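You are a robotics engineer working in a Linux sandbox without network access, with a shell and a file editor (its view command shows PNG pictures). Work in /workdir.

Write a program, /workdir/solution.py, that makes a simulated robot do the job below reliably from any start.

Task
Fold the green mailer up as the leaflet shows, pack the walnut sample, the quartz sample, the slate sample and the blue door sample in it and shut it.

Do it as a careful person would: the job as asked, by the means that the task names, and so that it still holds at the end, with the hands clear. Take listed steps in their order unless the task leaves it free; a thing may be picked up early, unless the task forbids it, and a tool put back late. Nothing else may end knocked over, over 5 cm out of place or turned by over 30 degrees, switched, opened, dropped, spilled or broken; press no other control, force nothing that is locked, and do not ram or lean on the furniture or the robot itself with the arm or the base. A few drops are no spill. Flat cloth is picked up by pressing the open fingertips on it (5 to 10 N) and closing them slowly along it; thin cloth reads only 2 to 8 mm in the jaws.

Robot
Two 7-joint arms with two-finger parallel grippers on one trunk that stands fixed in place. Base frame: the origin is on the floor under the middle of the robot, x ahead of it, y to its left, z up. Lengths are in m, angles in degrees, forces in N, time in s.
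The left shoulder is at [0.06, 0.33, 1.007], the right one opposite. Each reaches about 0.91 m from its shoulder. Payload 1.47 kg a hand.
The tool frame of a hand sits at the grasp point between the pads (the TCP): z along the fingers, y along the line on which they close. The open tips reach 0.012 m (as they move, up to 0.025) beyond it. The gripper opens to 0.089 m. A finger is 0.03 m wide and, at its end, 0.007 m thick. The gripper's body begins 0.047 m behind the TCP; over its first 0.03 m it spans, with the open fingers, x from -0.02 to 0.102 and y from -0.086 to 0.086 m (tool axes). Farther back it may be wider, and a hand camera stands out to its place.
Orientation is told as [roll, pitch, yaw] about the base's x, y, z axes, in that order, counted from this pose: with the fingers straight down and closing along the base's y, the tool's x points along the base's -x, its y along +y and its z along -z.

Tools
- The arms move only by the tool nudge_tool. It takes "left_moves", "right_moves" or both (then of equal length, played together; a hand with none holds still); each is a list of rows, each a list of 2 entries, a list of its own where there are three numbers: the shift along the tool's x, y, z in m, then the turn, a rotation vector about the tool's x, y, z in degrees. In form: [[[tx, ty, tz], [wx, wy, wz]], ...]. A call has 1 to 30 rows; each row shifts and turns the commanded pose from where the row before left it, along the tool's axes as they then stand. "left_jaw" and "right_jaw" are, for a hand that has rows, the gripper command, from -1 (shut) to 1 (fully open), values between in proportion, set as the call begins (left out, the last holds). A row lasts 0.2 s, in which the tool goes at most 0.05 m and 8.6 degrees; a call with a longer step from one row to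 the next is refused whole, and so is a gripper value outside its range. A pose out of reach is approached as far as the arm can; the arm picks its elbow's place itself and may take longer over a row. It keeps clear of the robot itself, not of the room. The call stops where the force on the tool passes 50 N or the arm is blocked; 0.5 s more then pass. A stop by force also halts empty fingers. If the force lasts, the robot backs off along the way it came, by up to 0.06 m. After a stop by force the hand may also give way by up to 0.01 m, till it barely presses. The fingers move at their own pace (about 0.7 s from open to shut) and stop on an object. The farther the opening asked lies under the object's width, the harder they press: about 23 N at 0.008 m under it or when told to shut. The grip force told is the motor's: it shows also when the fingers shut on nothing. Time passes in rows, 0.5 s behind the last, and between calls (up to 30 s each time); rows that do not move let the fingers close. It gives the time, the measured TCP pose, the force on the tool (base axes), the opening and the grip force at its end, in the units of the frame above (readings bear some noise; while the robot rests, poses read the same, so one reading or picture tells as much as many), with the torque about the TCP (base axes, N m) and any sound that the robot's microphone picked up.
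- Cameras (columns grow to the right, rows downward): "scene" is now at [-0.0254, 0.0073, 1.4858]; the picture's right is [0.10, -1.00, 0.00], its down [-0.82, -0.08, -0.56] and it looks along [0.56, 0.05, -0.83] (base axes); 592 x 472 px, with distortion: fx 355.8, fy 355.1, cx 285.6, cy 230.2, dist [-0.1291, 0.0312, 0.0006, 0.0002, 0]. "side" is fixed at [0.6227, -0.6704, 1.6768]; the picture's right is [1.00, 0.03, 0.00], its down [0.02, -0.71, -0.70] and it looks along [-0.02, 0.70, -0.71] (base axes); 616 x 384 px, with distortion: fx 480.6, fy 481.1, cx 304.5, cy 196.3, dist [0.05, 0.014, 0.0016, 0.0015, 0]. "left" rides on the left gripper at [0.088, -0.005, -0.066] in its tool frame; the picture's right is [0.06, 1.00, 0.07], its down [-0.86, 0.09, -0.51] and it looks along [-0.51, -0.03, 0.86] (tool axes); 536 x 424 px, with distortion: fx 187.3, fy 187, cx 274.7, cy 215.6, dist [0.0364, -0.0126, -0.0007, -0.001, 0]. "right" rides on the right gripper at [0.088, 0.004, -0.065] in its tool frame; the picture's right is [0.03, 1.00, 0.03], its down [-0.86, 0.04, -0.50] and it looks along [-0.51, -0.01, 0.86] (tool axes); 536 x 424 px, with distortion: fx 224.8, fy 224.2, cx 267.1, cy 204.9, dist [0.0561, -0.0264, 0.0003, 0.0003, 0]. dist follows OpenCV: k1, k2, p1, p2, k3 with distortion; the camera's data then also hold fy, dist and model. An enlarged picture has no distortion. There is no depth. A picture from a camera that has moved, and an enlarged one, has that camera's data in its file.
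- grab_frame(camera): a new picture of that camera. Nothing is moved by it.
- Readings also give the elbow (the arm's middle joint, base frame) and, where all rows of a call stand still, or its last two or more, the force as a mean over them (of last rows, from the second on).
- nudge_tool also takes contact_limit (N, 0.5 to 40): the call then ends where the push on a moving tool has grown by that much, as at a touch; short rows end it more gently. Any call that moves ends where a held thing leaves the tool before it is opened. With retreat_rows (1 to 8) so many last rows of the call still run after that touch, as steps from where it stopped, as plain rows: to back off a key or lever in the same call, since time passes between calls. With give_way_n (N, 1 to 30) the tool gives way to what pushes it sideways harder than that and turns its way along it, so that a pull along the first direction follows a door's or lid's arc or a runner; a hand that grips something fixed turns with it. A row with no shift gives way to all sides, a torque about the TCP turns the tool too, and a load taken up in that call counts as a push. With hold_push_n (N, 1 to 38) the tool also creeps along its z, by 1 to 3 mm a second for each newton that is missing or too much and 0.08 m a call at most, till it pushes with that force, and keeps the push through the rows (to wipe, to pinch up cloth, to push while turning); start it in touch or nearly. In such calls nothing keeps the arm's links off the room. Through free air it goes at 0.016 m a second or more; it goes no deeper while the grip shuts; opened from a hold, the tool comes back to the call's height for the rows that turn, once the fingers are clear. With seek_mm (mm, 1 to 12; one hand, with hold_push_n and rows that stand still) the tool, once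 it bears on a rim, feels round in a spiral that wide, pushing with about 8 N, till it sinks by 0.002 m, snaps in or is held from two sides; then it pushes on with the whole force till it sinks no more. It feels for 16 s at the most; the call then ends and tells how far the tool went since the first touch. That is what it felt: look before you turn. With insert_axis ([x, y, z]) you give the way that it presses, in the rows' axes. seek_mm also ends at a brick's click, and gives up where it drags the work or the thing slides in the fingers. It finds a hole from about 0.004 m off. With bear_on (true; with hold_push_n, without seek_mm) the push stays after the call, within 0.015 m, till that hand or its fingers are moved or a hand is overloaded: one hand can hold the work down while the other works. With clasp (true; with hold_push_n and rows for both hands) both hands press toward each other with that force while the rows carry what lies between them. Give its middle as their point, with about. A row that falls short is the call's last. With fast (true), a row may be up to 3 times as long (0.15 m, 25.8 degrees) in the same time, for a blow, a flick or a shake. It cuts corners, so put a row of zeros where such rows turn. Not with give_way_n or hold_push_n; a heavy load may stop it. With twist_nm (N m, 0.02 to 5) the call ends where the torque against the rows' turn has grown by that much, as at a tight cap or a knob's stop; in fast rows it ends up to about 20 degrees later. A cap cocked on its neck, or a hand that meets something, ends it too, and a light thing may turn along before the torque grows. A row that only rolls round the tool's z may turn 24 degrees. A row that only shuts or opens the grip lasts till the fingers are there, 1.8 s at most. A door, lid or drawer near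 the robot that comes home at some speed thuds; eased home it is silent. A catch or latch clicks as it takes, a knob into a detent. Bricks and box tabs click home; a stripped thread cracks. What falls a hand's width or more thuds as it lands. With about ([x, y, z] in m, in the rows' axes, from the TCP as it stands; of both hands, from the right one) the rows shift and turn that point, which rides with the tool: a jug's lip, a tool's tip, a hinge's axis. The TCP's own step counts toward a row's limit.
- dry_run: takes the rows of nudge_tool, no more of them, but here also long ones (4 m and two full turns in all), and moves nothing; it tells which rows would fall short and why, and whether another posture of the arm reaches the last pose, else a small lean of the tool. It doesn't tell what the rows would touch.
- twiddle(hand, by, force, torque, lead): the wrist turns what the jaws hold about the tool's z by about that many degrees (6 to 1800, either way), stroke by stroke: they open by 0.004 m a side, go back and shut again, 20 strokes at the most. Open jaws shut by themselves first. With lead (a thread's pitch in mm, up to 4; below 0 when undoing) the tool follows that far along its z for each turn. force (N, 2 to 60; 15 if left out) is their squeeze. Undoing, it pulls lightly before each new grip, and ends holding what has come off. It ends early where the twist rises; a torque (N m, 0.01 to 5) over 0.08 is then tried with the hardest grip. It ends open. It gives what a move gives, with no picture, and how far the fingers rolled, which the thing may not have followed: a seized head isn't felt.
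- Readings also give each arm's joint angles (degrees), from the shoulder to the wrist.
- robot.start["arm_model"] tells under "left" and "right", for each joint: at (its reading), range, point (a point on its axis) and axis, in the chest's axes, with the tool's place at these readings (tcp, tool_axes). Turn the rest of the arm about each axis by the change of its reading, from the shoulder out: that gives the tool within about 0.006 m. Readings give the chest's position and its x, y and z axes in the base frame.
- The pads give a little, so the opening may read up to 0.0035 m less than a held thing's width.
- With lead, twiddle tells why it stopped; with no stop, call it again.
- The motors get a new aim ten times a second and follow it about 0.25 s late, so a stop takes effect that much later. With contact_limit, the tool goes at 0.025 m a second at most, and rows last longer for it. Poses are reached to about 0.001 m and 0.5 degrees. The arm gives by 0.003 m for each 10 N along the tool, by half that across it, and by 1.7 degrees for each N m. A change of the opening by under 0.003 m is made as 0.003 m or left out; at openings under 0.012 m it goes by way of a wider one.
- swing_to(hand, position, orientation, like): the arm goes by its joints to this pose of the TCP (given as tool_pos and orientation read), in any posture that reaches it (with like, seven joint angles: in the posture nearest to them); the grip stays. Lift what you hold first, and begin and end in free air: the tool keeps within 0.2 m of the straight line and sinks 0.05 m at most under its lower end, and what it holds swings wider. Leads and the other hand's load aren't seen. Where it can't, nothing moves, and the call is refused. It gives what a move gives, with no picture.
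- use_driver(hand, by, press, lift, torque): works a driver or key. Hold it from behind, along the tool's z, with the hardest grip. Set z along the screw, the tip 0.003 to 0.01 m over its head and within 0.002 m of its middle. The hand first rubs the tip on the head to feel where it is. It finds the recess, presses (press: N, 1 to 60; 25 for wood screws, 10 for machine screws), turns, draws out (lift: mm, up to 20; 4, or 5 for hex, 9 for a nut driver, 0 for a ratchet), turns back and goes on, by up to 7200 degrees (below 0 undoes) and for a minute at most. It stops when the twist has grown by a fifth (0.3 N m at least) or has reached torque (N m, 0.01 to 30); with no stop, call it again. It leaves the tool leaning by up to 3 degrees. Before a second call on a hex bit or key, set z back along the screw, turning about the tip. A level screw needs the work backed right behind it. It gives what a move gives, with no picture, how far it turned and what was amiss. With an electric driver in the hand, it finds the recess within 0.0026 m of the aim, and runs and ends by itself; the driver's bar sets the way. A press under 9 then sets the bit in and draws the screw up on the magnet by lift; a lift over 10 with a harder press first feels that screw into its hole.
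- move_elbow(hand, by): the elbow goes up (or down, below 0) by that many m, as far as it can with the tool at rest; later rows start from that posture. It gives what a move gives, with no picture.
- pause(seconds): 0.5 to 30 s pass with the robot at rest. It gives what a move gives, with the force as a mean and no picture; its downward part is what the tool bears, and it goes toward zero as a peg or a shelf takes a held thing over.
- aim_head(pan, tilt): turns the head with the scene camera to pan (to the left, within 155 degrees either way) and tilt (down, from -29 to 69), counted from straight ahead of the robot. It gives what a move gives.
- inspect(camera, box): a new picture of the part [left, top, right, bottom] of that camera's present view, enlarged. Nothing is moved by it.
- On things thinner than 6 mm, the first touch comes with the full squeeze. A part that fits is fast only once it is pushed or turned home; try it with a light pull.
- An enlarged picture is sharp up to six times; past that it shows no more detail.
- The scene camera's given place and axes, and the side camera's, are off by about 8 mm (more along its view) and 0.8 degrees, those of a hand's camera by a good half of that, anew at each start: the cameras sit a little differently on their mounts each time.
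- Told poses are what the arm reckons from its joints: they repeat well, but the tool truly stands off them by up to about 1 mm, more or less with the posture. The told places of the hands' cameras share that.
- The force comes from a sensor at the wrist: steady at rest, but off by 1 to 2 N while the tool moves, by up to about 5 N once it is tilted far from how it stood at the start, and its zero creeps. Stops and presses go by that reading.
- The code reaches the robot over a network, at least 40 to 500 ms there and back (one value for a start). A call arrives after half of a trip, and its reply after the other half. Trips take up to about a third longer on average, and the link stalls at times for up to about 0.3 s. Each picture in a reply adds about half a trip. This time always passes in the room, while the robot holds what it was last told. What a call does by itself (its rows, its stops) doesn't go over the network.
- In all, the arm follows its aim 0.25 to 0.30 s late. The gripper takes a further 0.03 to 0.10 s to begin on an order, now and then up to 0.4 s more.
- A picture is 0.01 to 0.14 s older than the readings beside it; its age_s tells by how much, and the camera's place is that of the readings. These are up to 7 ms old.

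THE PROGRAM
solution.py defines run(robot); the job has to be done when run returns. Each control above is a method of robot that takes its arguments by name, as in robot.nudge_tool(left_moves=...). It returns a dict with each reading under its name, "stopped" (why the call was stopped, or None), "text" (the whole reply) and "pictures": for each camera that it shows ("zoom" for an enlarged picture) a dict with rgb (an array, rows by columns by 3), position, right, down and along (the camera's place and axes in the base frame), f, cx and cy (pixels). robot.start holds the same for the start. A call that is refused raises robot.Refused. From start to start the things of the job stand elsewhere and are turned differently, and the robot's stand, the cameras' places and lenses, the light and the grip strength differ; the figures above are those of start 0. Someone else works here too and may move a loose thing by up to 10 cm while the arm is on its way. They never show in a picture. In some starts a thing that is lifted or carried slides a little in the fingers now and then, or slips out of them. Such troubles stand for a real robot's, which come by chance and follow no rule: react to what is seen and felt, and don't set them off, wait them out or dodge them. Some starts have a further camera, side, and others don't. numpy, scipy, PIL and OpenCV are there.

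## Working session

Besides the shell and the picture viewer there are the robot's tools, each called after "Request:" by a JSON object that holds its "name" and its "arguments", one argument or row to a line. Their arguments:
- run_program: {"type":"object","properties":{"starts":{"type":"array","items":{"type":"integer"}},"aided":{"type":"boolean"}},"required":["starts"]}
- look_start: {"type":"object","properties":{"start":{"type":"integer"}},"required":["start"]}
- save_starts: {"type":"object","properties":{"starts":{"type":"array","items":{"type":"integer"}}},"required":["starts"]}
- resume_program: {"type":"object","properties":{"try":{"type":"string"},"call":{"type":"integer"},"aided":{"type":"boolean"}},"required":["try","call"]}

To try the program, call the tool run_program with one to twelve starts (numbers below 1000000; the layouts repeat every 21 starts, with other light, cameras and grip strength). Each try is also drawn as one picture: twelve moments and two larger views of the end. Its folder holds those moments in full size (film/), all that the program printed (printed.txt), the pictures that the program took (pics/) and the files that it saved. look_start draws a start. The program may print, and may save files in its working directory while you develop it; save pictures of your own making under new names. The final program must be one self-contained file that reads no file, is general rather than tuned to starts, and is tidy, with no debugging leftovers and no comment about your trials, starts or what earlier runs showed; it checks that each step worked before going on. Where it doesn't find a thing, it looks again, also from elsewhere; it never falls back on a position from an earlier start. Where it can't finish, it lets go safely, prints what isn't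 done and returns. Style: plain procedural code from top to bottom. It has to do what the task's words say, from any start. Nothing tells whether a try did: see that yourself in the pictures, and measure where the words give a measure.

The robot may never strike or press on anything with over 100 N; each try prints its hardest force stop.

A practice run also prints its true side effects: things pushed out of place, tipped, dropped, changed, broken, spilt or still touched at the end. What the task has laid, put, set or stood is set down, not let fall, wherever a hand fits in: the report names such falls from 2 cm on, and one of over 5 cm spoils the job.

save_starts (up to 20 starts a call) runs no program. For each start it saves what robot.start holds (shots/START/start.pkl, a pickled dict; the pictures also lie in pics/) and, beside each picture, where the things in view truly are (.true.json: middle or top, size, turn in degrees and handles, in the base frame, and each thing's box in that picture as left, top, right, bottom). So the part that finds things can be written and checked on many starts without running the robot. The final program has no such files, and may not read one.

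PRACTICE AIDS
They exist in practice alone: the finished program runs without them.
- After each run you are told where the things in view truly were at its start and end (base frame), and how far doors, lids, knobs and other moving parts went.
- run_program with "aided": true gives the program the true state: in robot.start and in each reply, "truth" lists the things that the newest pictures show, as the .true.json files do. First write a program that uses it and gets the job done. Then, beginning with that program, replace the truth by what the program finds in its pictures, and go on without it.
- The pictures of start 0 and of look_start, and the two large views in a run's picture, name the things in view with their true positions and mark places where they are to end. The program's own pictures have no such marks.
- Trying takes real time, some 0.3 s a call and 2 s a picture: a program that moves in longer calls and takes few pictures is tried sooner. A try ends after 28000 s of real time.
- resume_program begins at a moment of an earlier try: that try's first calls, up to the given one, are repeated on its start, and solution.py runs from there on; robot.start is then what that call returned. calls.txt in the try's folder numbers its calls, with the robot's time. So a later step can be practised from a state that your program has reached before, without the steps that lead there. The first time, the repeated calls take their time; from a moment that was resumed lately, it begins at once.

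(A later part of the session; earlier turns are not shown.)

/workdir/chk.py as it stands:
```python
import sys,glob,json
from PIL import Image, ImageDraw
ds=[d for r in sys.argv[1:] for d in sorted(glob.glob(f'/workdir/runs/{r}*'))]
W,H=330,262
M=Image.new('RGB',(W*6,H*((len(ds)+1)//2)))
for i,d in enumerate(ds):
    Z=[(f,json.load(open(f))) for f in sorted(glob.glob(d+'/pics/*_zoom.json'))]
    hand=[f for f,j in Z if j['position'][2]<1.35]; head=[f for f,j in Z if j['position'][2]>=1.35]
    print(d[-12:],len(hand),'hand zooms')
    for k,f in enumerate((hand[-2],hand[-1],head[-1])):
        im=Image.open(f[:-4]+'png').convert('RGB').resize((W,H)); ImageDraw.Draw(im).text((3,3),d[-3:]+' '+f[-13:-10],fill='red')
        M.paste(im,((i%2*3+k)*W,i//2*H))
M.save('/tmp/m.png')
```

Request:
{"name": "run_program", "arguments": {
  "starts": [665,666,667,668,669,670,671]
}}

```text
start 665: the program ran to its end; ended at 1003 s after 455 calls; force stops 0; side effects: none; picture: runs/109_start665/film.png
truly, at the start (base frame, m): green mailer middle [0.557, 0.035, 0.741], turned 103.0 degrees; walnut sample middle [0.501, 0.373, 0.747], turned -151.0 degrees; green mailer inside top [0.553, 0.034, 0.742], turned 103.0 degrees; quartz sample middle [0.739, -0.103, 0.747], turned -17.0 degrees; slate sample middle [0.601, -0.218, 0.747], turned 23.0 degrees; blue door sample middle [0.611, 0.482, 0.747], turned 59.0 degrees; green mailer right inner wall middle [0.514, 0.222, 0.741], turned to -0.0 degrees (shut 90.0, open 0.0); green mailer right wall top middle [0.521, 0.191, 0.741], turned to -0.0 degrees (shut 90.0, open 0.0); green mailer left lid wing middle [0.425, -0.106, 0.741], turned to 0.0 degrees (shut 90.0, open 0.0); green mailer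 left back ear middle [0.506, -0.097, 0.741], turned to 0.0 degrees (shut 90.0, open 0.0); green mailer right outer wall middle [0.528, 0.159, 0.741], turned to -0.0 degrees (shut 90.0, open 0.0); green mailer right back ear middle [0.453, 0.132, 0.741], turned to 0.0 degrees (shut 90.0, open 0.0); green mailer lid middle [0.401, -0.001, 0.741], turned to -0.0 degrees (shut 90.0, open 0.0); green mailer right lid wing middle [0.377, 0.105, 0.741], turned to 0.0 degrees (shut 90.0, open 0.0); green mailer left wall top middle [0.592, -0.121, 0.741], turned to -0.0 degrees (shut 90.0, open 0.0); green mailer left outer wall middle [0.585, -0.089, 0.741], turned to -0.0 degrees (shut 90.0, open 0.0)
truly, at the end (base frame, m): green mailer middle [0.541, 0.034, 0.741], turned -89.0 degrees; walnut sample middle [0.566, 0.072, 0.75], turned 91.0 degrees; green mailer inside top [0.545, 0.034, 0.742], turned -89.0 degrees; quartz sample middle [0.522, 0.0, 0.75], turned 91.0 degrees; slate sample middle [0.57, -0.001, 0.75], turned 91.0 degrees; blue door sample middle [0.518, 0.07, 0.75], turned -89.0 degrees
truly, parts that move: green mailer right inner wall turns from 90 (shut) to 0 (open) degrees: -0 at the start, -0 to 109 on the way, 85.3 at the end; green mailer right wall top turns from 90 (shut) to 0 (open) degrees: -0 at the start, -0 to 94.1 on the way, 94 at the end; green mailer left lid wing turns from 90 (shut) to 0 (open) degrees: 0 at the start, 0 to 154 on the way, 90.6 at the end; green mailer left back ear turns from 90 (shut) to 0 (open) degrees: 0 at the start, -21.9 to 142.6 on the way, 89.5 at the end; green mailer right outer wall turns from 90 (shut) to 0 (open) degrees: -0 at the start, -0 to 90.5 on the way, 89.5 at the end; green mailer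 right back ear turns from 90 (shut) to 0 (open) degrees: 0 at the start, -21.9 to 141.9 on the way, 89.5 at the end; green mailer lid turns from 90 (shut) to 0 (open) degrees: -0 at the start, -6.6 to 91.5 on the way, 91.5 at the end; green mailer right lid wing turns from 90 (shut) to 0 (open) degrees: 0 at the start, 0 to 152.8 on the way, 90.3 at the end
The mailer is folded, packed and shut.

start 666: the program ran to its end; ended at 964 s after 444 calls; force stops 0; side effects: none; picture: runs/109_start666/film.png
truly, at the start (base frame, m): green mailer middle [0.539, 0.171, 0.738], turned -92.0 degrees; walnut sample middle [0.72, -0.092, 0.744], turned -120.0 degrees; green mailer inside top [0.543, 0.171, 0.739], turned -92.0 degrees; quartz sample middle [0.576, 0.484, 0.744], turned -173.0 degrees; slate sample middle [0.369, 0.389, 0.744], turned -170.0 degrees; blue door sample middle [0.811, -0.029, 0.744], turned -64.0 degrees; green mailer right inner wall middle [0.532, -0.02, 0.738], turned to -0.0 degrees (shut 90.0, open 0.0); green mailer right wall top middle [0.533, 0.011, 0.738], turned to -0.0 degrees (shut 90.0, open 0.0); green mailer right outer wall middle [0.534, 0.043, 0.738], turned to -0.0 degrees (shut 90.0, open 0.0); green mailer right back ear middle [0.614, 0.05, 0.738], turned to 0.0 degrees (shut 90.0, open 0.0); green mailer left inner wall middle [0.546, 0.362, 0.738], turned to -0.0 degrees (shut 90.0, open 0.0); green mailer left wall top middle [0.545, 0.33, 0.738], turned to -0.0 degrees (shut 90.0, open 0.0); green mailer right front ear middle [0.456, 0.056, 0.738], turned to -0.0 degrees (shut 90.0, open 0.0); green mailer left outer wall middle [0.544, 0.298, 0.738], turned to -0.0 degrees (shut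 90.0, open 0.0); green mailer left front ear middle [0.464, 0.291, 0.738], turned to -0.0 degrees (shut 90.0, open 0.0); green mailer right lid wing middle [0.695, 0.057, 0.738], turned to 0.0 degrees (shut 90.0, open 0.0)
truly, at the end (base frame, m): green mailer middle [0.528, 0.038, 0.738], turned -87.0 degrees; walnut sample middle [0.558, 0.005, 0.747], turned -86.0 degrees; green mailer inside top [0.532, 0.039, 0.739], turned -87.0 degrees; quartz sample middle [0.506, 0.073, 0.747], turned 94.0 degrees; slate sample middle [0.511, 0.002, 0.747], turned 94.0 degrees; blue door sample middle [0.553, 0.077, 0.747], turned 93.0 degrees
truly, parts that move: green mailer right inner wall turns from 90 (shut) to 0 (open) degrees: -0 at the start, -0 to 108.6 on the way, 85.2 at the end; green mailer right wall top turns from 90 (shut) to 0 (open) degrees: -0 at the start, -0 to 98.9 on the way, 94 at the end; green mailer right outer wall turns from 90 (shut) to 0 (open) degrees: -0 at the start, -0 to 90.5 on the way, 89.5 at the end; green mailer right back ear turns from 90 (shut) to 0 (open) degrees: 0 at the start, -22.6 to 145.5 on the way, 89.5 at the end; green mailer left inner wall turns from 90 (shut) to 0 (open) degrees: -0 at the start, -0 to 108.9 on the way, 85.2 at the end; green mailer left wall top turns from 90 (shut) to 0 (open) degrees: -0 at the start, -0 to 99.8 on the way, 94.1 at the end; green mailer right front ear turns from 90 (shut) to 0 (open) degrees: -0 at the start, -27.9 to 146.8 on the way, 89.4 at the end; green mailer left outer wall turns from 90 (shut) to 0 (open) degrees: -0 at the start, -0 to 90.5 on the way, 89.5 at the end
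The mailer is folded, packed and shut.

start 667: the program ran to its end; ended at 1012 s after 454 calls; force stops 0; side effects: none; picture: runs/109_start667/film.png
truly, at the start (base frame, m): green mailer middle [0.553, -0.045, 0.737], turned -48.0 degrees; walnut sample middle [0.505, -0.335, 0.743], turned 152.0 degrees; green mailer inside top [0.556, -0.043, 0.738], turned -48.0 degrees; quartz sample middle [0.369, -0.394, 0.743], turned -100.0 degrees; slate sample middle [0.537, 0.306, 0.743], turned 90.0 degrees; blue door sample middle [0.789, 0.205, 0.743], turned 70.0 degrees; green mailer left wall top middle [0.446, 0.073, 0.737], turned to -0.0 degrees (shut 90.0, open 0.0); green mailer left inner wall middle [0.425, 0.097, 0.737], turned to -0.0 degrees (shut 90.0, open 0.0); green mailer right front ear middle [0.573, -0.185, 0.737], turned to -0.0 degrees (shut 90.0, open 0.0); green mailer left outer wall middle [0.468, 0.049, 0.737], turned to -0.0 degrees (shut 90.0, open 0.0); green mailer left back ear middle [0.533, 0.095, 0.737], turned to 0.0 degrees (shut 90.0, open 0.0); green mailer left front ear middle [0.416, -0.011, 0.737], turned to -0.0 degrees (shut 90.0, open 0.0); green mailer front wall middle [0.494, -0.099, 0.737], turned to 0.0 degrees (shut 90.0, open 0.0); green mailer right outer wall middle [0.639, -0.14, 0.737], turned to -0.0 degrees (shut 90.0, open 0.0); green mailer right wall top middle [0.66, -0.164, 0.737], turned to -0.0 degrees (shut 90.0, open 0.0); green mailer right inner wall middle [0.681, -0.187, 0.737], turned to -0.0 degrees (shut 90.0, open 0.0)
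truly, at the end (base frame, m): green mailer middle [0.526, -0.013, 0.737], turned -93.0 degrees; walnut sample middle [0.504, -0.05, 0.746], turned -92.0 degrees; green mailer inside top [0.53, -0.013, 0.738], turned -93.0 degrees; quartz sample middle [0.509, 0.021, 0.746], turned 88.0 degrees; slate sample middle [0.551, -0.052, 0.746], turned -92.0 degrees; blue door sample middle [0.554, 0.019, 0.746], turned 87.0 degrees
truly, parts that move: green mailer left wall top turns from 90 (shut) to 0 (open) degrees: -0 at the start, -0 to 99.7 on the way, 94 at the end; green mailer left inner wall turns from 90 (shut) to 0 (open) degrees: -0 at the start, -0 to 109.1 on the way, 85.2 at the end; green mailer right front ear turns from 90 (shut) to 0 (open) degrees: -0 at the start, -27.6 to 143.9 on the way, 89.4 at the end; green mailer left outer wall turns from 90 (shut) to 0 (open) degrees: -0 at the start, -0.1 to 90.5 on the way, 89.5 at the end; green mailer left back ear turns from 90 (shut) to 0 (open) degrees: 0 at the start, -22.9 to 143.2 on the way, 89.5 at the end; green mailer left front ear turns from 90 (shut) to 0 (open) degrees: -0 at the start, -27.6 to 147.6 on the way, 89.4 at the end; green mailer front wall turns from 90 (shut) to 0 (open) degrees: 0 at the start, -2.5 to 146.3 on the way, 89.2 at the end; green mailer right outer wall turns from 90 (shut) to 0 (open) degrees: -0 at the start, -0 to 91.2 on the way, 89.5 at the end
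A sample slipped out of the right hand, which stopped 15 mm over the table.
The mailer is folded, packed and shut.

start 668: the program ran to its end; ended at 1085 s after 485 calls; force stops 0; side effects: none; picture: runs/109_start668/film.png
truly, at the start (base frame, m): green mailer middle [0.604, 0.049, 0.75], turned 84.0 degrees; walnut sample middle [0.578, 0.403, 0.756], turned -56.0 degrees; green mailer inside top [0.6, 0.05, 0.751], turned 84.0 degrees; quartz sample middle [0.544, -0.271, 0.756], turned -67.0 degrees; slate sample middle [0.493, 0.362, 0.756], turned 98.0 degrees; blue door sample middle [0.745, -0.175, 0.756], turned 25.0 degrees; green mailer right lid wing middle [0.456, 0.173, 0.75], turned to 0.0 degrees (shut 90.0, open 0.0); green mailer right back ear middle [0.537, 0.174, 0.75], turned to 0.0 degrees (shut 90.0, open 0.0); green mailer right inner wall middle [0.623, 0.239, 0.75], turned to -0.0 degrees (shut 90.0, open 0.0); green mailer right wall top middle [0.62, 0.208, 0.75], turned to -0.0 degrees (shut 90.0, open 0.0); green mailer right outer wall middle [0.616, 0.176, 0.75], turned to -0.0 degrees (shut 90.0, open 0.0); green mailer left lid wing middle [0.434, -0.042, 0.75], turned to 0.0 degrees (shut 90.0, open 0.0); green mailer left back ear middle [0.513, -0.06, 0.75], turned to 0.0 degrees (shut 90.0, open 0.0); green mailer lid middle [0.445, 0.065, 0.75], turned to -0.0 degrees (shut 90.0, open 0.0); green mailer tuck flap middle [0.37, 0.073, 0.75], turned to -0.0 degrees (shut 90.0, open 0.0); green mailer back wall middle [0.523, 0.057, 0.75], turned to -0.0 degrees (shut 90.0, open 0.0)
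truly, at the end (base frame, m): green mailer middle [0.535, 0.007, 0.75], turned -89.0 degrees; walnut sample middle [0.562, 0.043, 0.759], turned -89.0 degrees; green mailer inside top [0.539, 0.007, 0.751], turned -89.0 degrees; quartz sample middle [0.562, -0.028, 0.759], turned 91.0 degrees; slate sample middle [0.516, 0.043, 0.759], turned -89.0 degrees; blue door sample middle [0.515, -0.03, 0.759], turned 91.0 degrees
truly, parts that move: green mailer right lid wing turns from 90 (shut) to 0 (open) degrees: 0 at the start, 0 to 150.7 on the way, 88.9 at the end; green mailer right back ear turns from 90 (shut) to 0 (open) degrees: 0 at the start, -22.8 to 143.5 on the way, 89.5 at the end; green mailer right inner wall turns from 90 (shut) to 0 (open) degrees: -0 at the start, -0 to 109.1 on the way, 85.3 at the end; green mailer right wall top turns from 90 (shut) to 0 (open) degrees: -0 at the start, -0 to 97.5 on the way, 94 at the end; green mailer right outer wall turns from 90 (shut) to 0 (open) degrees: -0 at the start, -0 to 90.5 on the way, 89.5 at the end; green mailer left lid wing turns from 90 (shut) to 0 (open) degrees: 0 at the start, 0 to 151.3 on the way, 88.9 at the end; green mailer left back ear turns from 90 (shut) to 0 (open) degrees: 0 at the start, -22.8 to 144.1 on the way, 89.5 at the end; green mailer lid turns from 90 (shut) to 0 (open) degrees: -0 at the start, -6.8 to 91.4 on the way, 91.4 at the end
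The mailer is folded, packed and shut.

start 669: the program ran to its end; ended at 1075 s after 478 calls; force stops 0; side effects: none; picture: runs/109_start669/film.png
truly, at the start (base frame, m): green mailer middle [0.494, 0.154, 0.732], turned 154.0 degrees; walnut sample middle [0.803, -0.185, 0.738], turned -122.0 degrees; green mailer inside top [0.492, 0.15, 0.733], turned 154.0 degrees; quartz sample middle [0.549, -0.275, 0.738], turned -91.0 degrees; slate sample middle [0.398, 0.38, 0.738], turned -65.0 degrees; blue door sample middle [0.59, 0.38, 0.738], turned 71.0 degrees; green mailer tuck flap middle [0.393, -0.058, 0.732], turned to -0.0 degrees (shut 90.0, open 0.0); green mailer left lid wing middle [0.523, -0.037, 0.732], turned to 0.0 degrees (shut 90.0, open 0.0); green mailer lid middle [0.425, 0.01, 0.732], turned to -0.0 degrees (shut 90.0, open 0.0); green mailer right front ear middle [0.422, 0.276, 0.732], turned to -0.0 degrees (shut 90.0, open 0.0); green mailer left back ear middle [0.566, 0.032, 0.732], turned to 0.0 degrees (shut 90.0, open 0.0); green mailer back wall middle [0.459, 0.081, 0.732], turned to -0.0 degrees (shut 90.0, open 0.0); green mailer front wall middle [0.528, 0.226, 0.732], turned to 0.0 degrees (shut 90.0, open 0.0); green mailer right lid wing middle [0.327, 0.056, 0.732], turned to 0.0 degrees (shut 90.0, open 0.0); green mailer right outer wall middle [0.379, 0.209, 0.732], turned to -0.0 degrees (shut 90.0, open 0.0); green mailer right wall top middle [0.35, 0.223, 0.732], turned to -0.0 degrees (shut 90.0, open 0.0)
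truly, at the end (base frame, m): green mailer middle [0.531, -0.001, 0.732], turned -91.0 degrees; walnut sample middle [0.557, -0.04, 0.741], turned -91.0 degrees; green mailer inside top [0.535, -0.001, 0.733], turned -91.0 degrees; quartz sample middle [0.558, 0.034, 0.741], turned 88.0 degrees; slate sample middle [0.51, 0.035, 0.741], turned 90.0 degrees; blue door sample middle [0.508, -0.035, 0.741], turned -91.0 degrees
truly, parts that move: green mailer tuck flap turns from 90 (shut) to 0 (open) degrees: -0 at the start, -1.9 to 117.7 on the way, 88.1 at the end; green mailer left lid wing turns from 90 (shut) to 0 (open) degrees: 0 at the start, 0 to 153.5 on the way, 90.2 at the end; green mailer lid turns from 90 (shut) to 0 (open) degrees: -0 at the start, -6.7 to 91.5 on the way, 91.5 at the end; green mailer right front ear turns from 90 (shut) to 0 (open) degrees: -0 at the start, -28 to 143.5 on the way, 89.4 at the end; green mailer left back ear turns from 90 (shut) to 0 (open) degrees: 0 at the start, -22.7 to 142.2 on the way, 89.5 at the end; green mailer back wall turns from 90 (shut) to 0 (open) degrees: -0 at the start, -0.1 to 146.2 on the way, 91.2 at the end; green mailer front wall turns from 90 (shut) to 0 (open) degrees: 0 at the start, -2.4 to 147.1 on the way, 89.2 at the end; green mailer right lid wing turns from 90 (shut) to 0 (open) degrees: 0 at the start, 0 to 152 on the way, 89.2 at the end
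The mailer is folded, packed and shut.

start 670: the program ran to its end; ended at 1005 s after 460 calls; force stops 0; side effects: none; picture: runs/109_start670/film.png
truly, at the start (base frame, m): green mailer middle [0.544, 0.133, 0.745], turned -41.0 degrees; walnut sample middle [0.639, -0.129, 0.751], turned -127.0 degrees; green mailer inside top [0.547, 0.136, 0.746], turned -41.0 degrees; quartz sample middle [0.507, 0.412, 0.751], turned -92.0 degrees; slate sample middle [0.733, -0.107, 0.751], turned 105.0 degrees; blue door sample middle [0.387, 0.386, 0.751], turned 135.0 degrees; green mailer left back ear middle [0.509, 0.27, 0.745], turned to 0.0 degrees (shut 90.0, open 0.0); green mailer left inner wall middle [0.401, 0.259, 0.745], turned to -0.0 degrees (shut 90.0, open 0.0); green mailer left wall top middle [0.424, 0.238, 0.745], turned to -0.0 degrees (shut 90.0, open 0.0); green mailer left lid wing middle [0.569, 0.324, 0.745], turned to 0.0 degrees (shut 90.0, open 0.0); green mailer left outer wall middle [0.449, 0.217, 0.745], turned to -0.0 degrees (shut 90.0, open 0.0); green mailer left front ear middle [0.404, 0.151, 0.745], turned to -0.0 degrees (shut 90.0, open 0.0); green mailer back wall middle [0.598, 0.193, 0.745], turned to -0.0 degrees (shut 90.0, open 0.0); green mailer lid middle [0.65, 0.252, 0.745], turned to -0.0 degrees (shut 90.0, open 0.0); green mailer tuck flap middle [0.7, 0.309, 0.745], turned to -0.0 degrees (shut 90.0, open 0.0); green mailer front wall middle [0.491, 0.073, 0.745], turned to 0.0 degrees (shut 90.0, open 0.0)
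truly, at the end (base frame, m): green mailer middle [0.532, 0.032, 0.745], turned -92.0 degrees; walnut sample middle [0.559, -0.004, 0.754], turned 88.0 degrees; green mailer inside top [0.536, 0.032, 0.746], turned -92.0 degrees; quartz sample middle [0.51, -0.004, 0.754], turned 88.0 degrees; slate sample middle [0.514, 0.068, 0.754], turned -92.0 degrees; blue door sample middle [0.56, 0.066, 0.754], turned -92.0 degrees
truly, parts that move: green mailer left back ear turns from 90 (shut) to 0 (open) degrees: 0 at the start, -22.7 to 143.5 on the way, 89.5 at the end; green mailer left inner wall turns from 90 (shut) to 0 (open) degrees: -0 at the start, -0 to 108.2 on the way, 85.2 at the end; green mailer left wall top turns from 90 (shut) to 0 (open) degrees: -0 at the start, -0 to 98.8 on the way, 94.1 at the end; green mailer left lid wing turns from 90 (shut) to 0 (open) degrees: 0 at the start, 0 to 155.3 on the way, 91.2 at the end; green mailer left outer wall turns from 90 (shut) to 0 (open) degrees: -0 at the start, -0 to 90.5 on the way, 89.5 at the end; green mailer left front ear turns from 90 (shut) to 0 (open) degrees: -0 at the start, -27.9 to 147.6 on the way, 89.4 at the end; green mailer back wall turns from 90 (shut) to 0 (open) degrees: -0 at the start, -0.1 to 146.2 on the way, 91.2 at the end; green mailer lid turns from 90 (shut) to 0 (open) degrees: -0 at the start, -6.7 to 91.4 on the way, 91.4 at the end
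A sample slipped out of the left hand, which stopped 32 mm over the table.
The mailer is folded, packed and shut.

start 671: the program ran to its end; ended at 1087 s after 497 calls; force stops 0; side effects: none; picture: runs/109_start671/film.png
truly, at the start (base frame, m): green mailer middle [0.689, -0.317, 0.745], turned 61.0 degrees; walnut sample middle [0.409, -0.373, 0.751], turned -82.0 degrees; green mailer inside top [0.685, -0.315, 0.746], turned 61.0 degrees; quartz sample middle [0.651, -0.002, 0.751], turned -163.0 degrees; slate sample middle [0.552, -0.581, 0.751], turned 47.0 degrees; blue door sample middle [0.512, 0.059, 0.751], turned -53.0 degrees; green mailer right lid wing middle [0.601, -0.145, 0.745], turned to 0.0 degrees (shut 90.0, open 0.0); green mailer tuck flap middle [0.483, -0.203, 0.745], turned to -0.0 degrees (shut 90.0, open 0.0); green mailer left lid wing middle [0.497, -0.334, 0.745], turned to 0.0 degrees (shut 90.0, open 0.0); green mailer left back ear middle [0.563, -0.381, 0.745], turned to 0.0 degrees (shut 90.0, open 0.0); green mailer left inner wall middle [0.596, -0.484, 0.745], turned to -0.0 degrees (shut 90.0, open 0.0); green mailer left wall top middle [0.611, -0.457, 0.745], turned to -0.0 degrees (shut 90.0, open 0.0); green mailer lid middle [0.549, -0.24, 0.745], turned to -0.0 degrees (shut 90.0, open 0.0); green mailer left outer wall middle [0.627, -0.428, 0.745], turned to -0.0 degrees (shut 90.0, open 0.0); green mailer right back ear middle [0.676, -0.176, 0.745], turned to 0.0 degrees (shut 90.0, open 0.0); green mailer back wall middle [0.618, -0.278, 0.745], turned to -0.0 degrees (shut 90.0, open 0.0)
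truly, at the end (base frame, m): green mailer middle [0.573, -0.052, 0.745], turned -91.0 degrees; walnut sample middle [0.6, -0.016, 0.754], turned 89.0 degrees; green mailer inside top [0.577, -0.052, 0.746], turned -91.0 degrees; quartz sample middle [0.551, -0.088, 0.754], turned -91.0 degrees; slate sample middle [0.552, -0.016, 0.754], turned -91.0 degrees; blue door sample middle [0.598, -0.087, 0.754], turned 89.0 degrees
truly, parts that move: green mailer right lid wing turns from 90 (shut) to 0 (open) degrees: 0 at the start, 0 to 154.8 on the way, 91 at the end; green mailer tuck flap turns from 90 (shut) to 0 (open) degrees: -0 at the start, -2 to 117.1 on the way, 88 at the end; green mailer left lid wing turns from 90 (shut) to 0 (open) degrees: 0 at the start, 0 to 150.6 on the way, 88.9 at the end; green mailer left back ear turns from 90 (shut) to 0 (open) degrees: 0 at the start, -20.2 to 142.4 on the way, 89.5 at the end; green mailer left inner wall turns from 90 (shut) to 0 (open) degrees: -0 at the start, -0 to 109 on the way, 85.3 at the end; green mailer left wall top turns from 90 (shut) to 0 (open) degrees: -0 at the start, -0 to 98.6 on the way, 94 at the end; green mailer lid turns from 90 (shut) to 0 (open) degrees: -0 at the start, -6.7 to 91.5 on the way, 91.5 at the end; green mailer left outer wall turns from 90 (shut) to 0 (open) degrees: -0 at the start, -0 to 90.5 on the way, 89.5 at the end
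A sample slipped out of the right hand, which stopped 29 mm over the table.
A sample slipped out of the left hand, which stopped 32 mm over the table.
The mailer is folded, packed and shut.
```

```bash
cd /workdir && python3 chk.py 109
```

```text
109_start665 21 hand zooms
109_start666 21 hand zooms
109_start667 22 hand zooms
109_start668 23 hand zooms
109_start669 22 hand zooms
109_start670 22 hand zooms
109_start671 23 hand zooms
```

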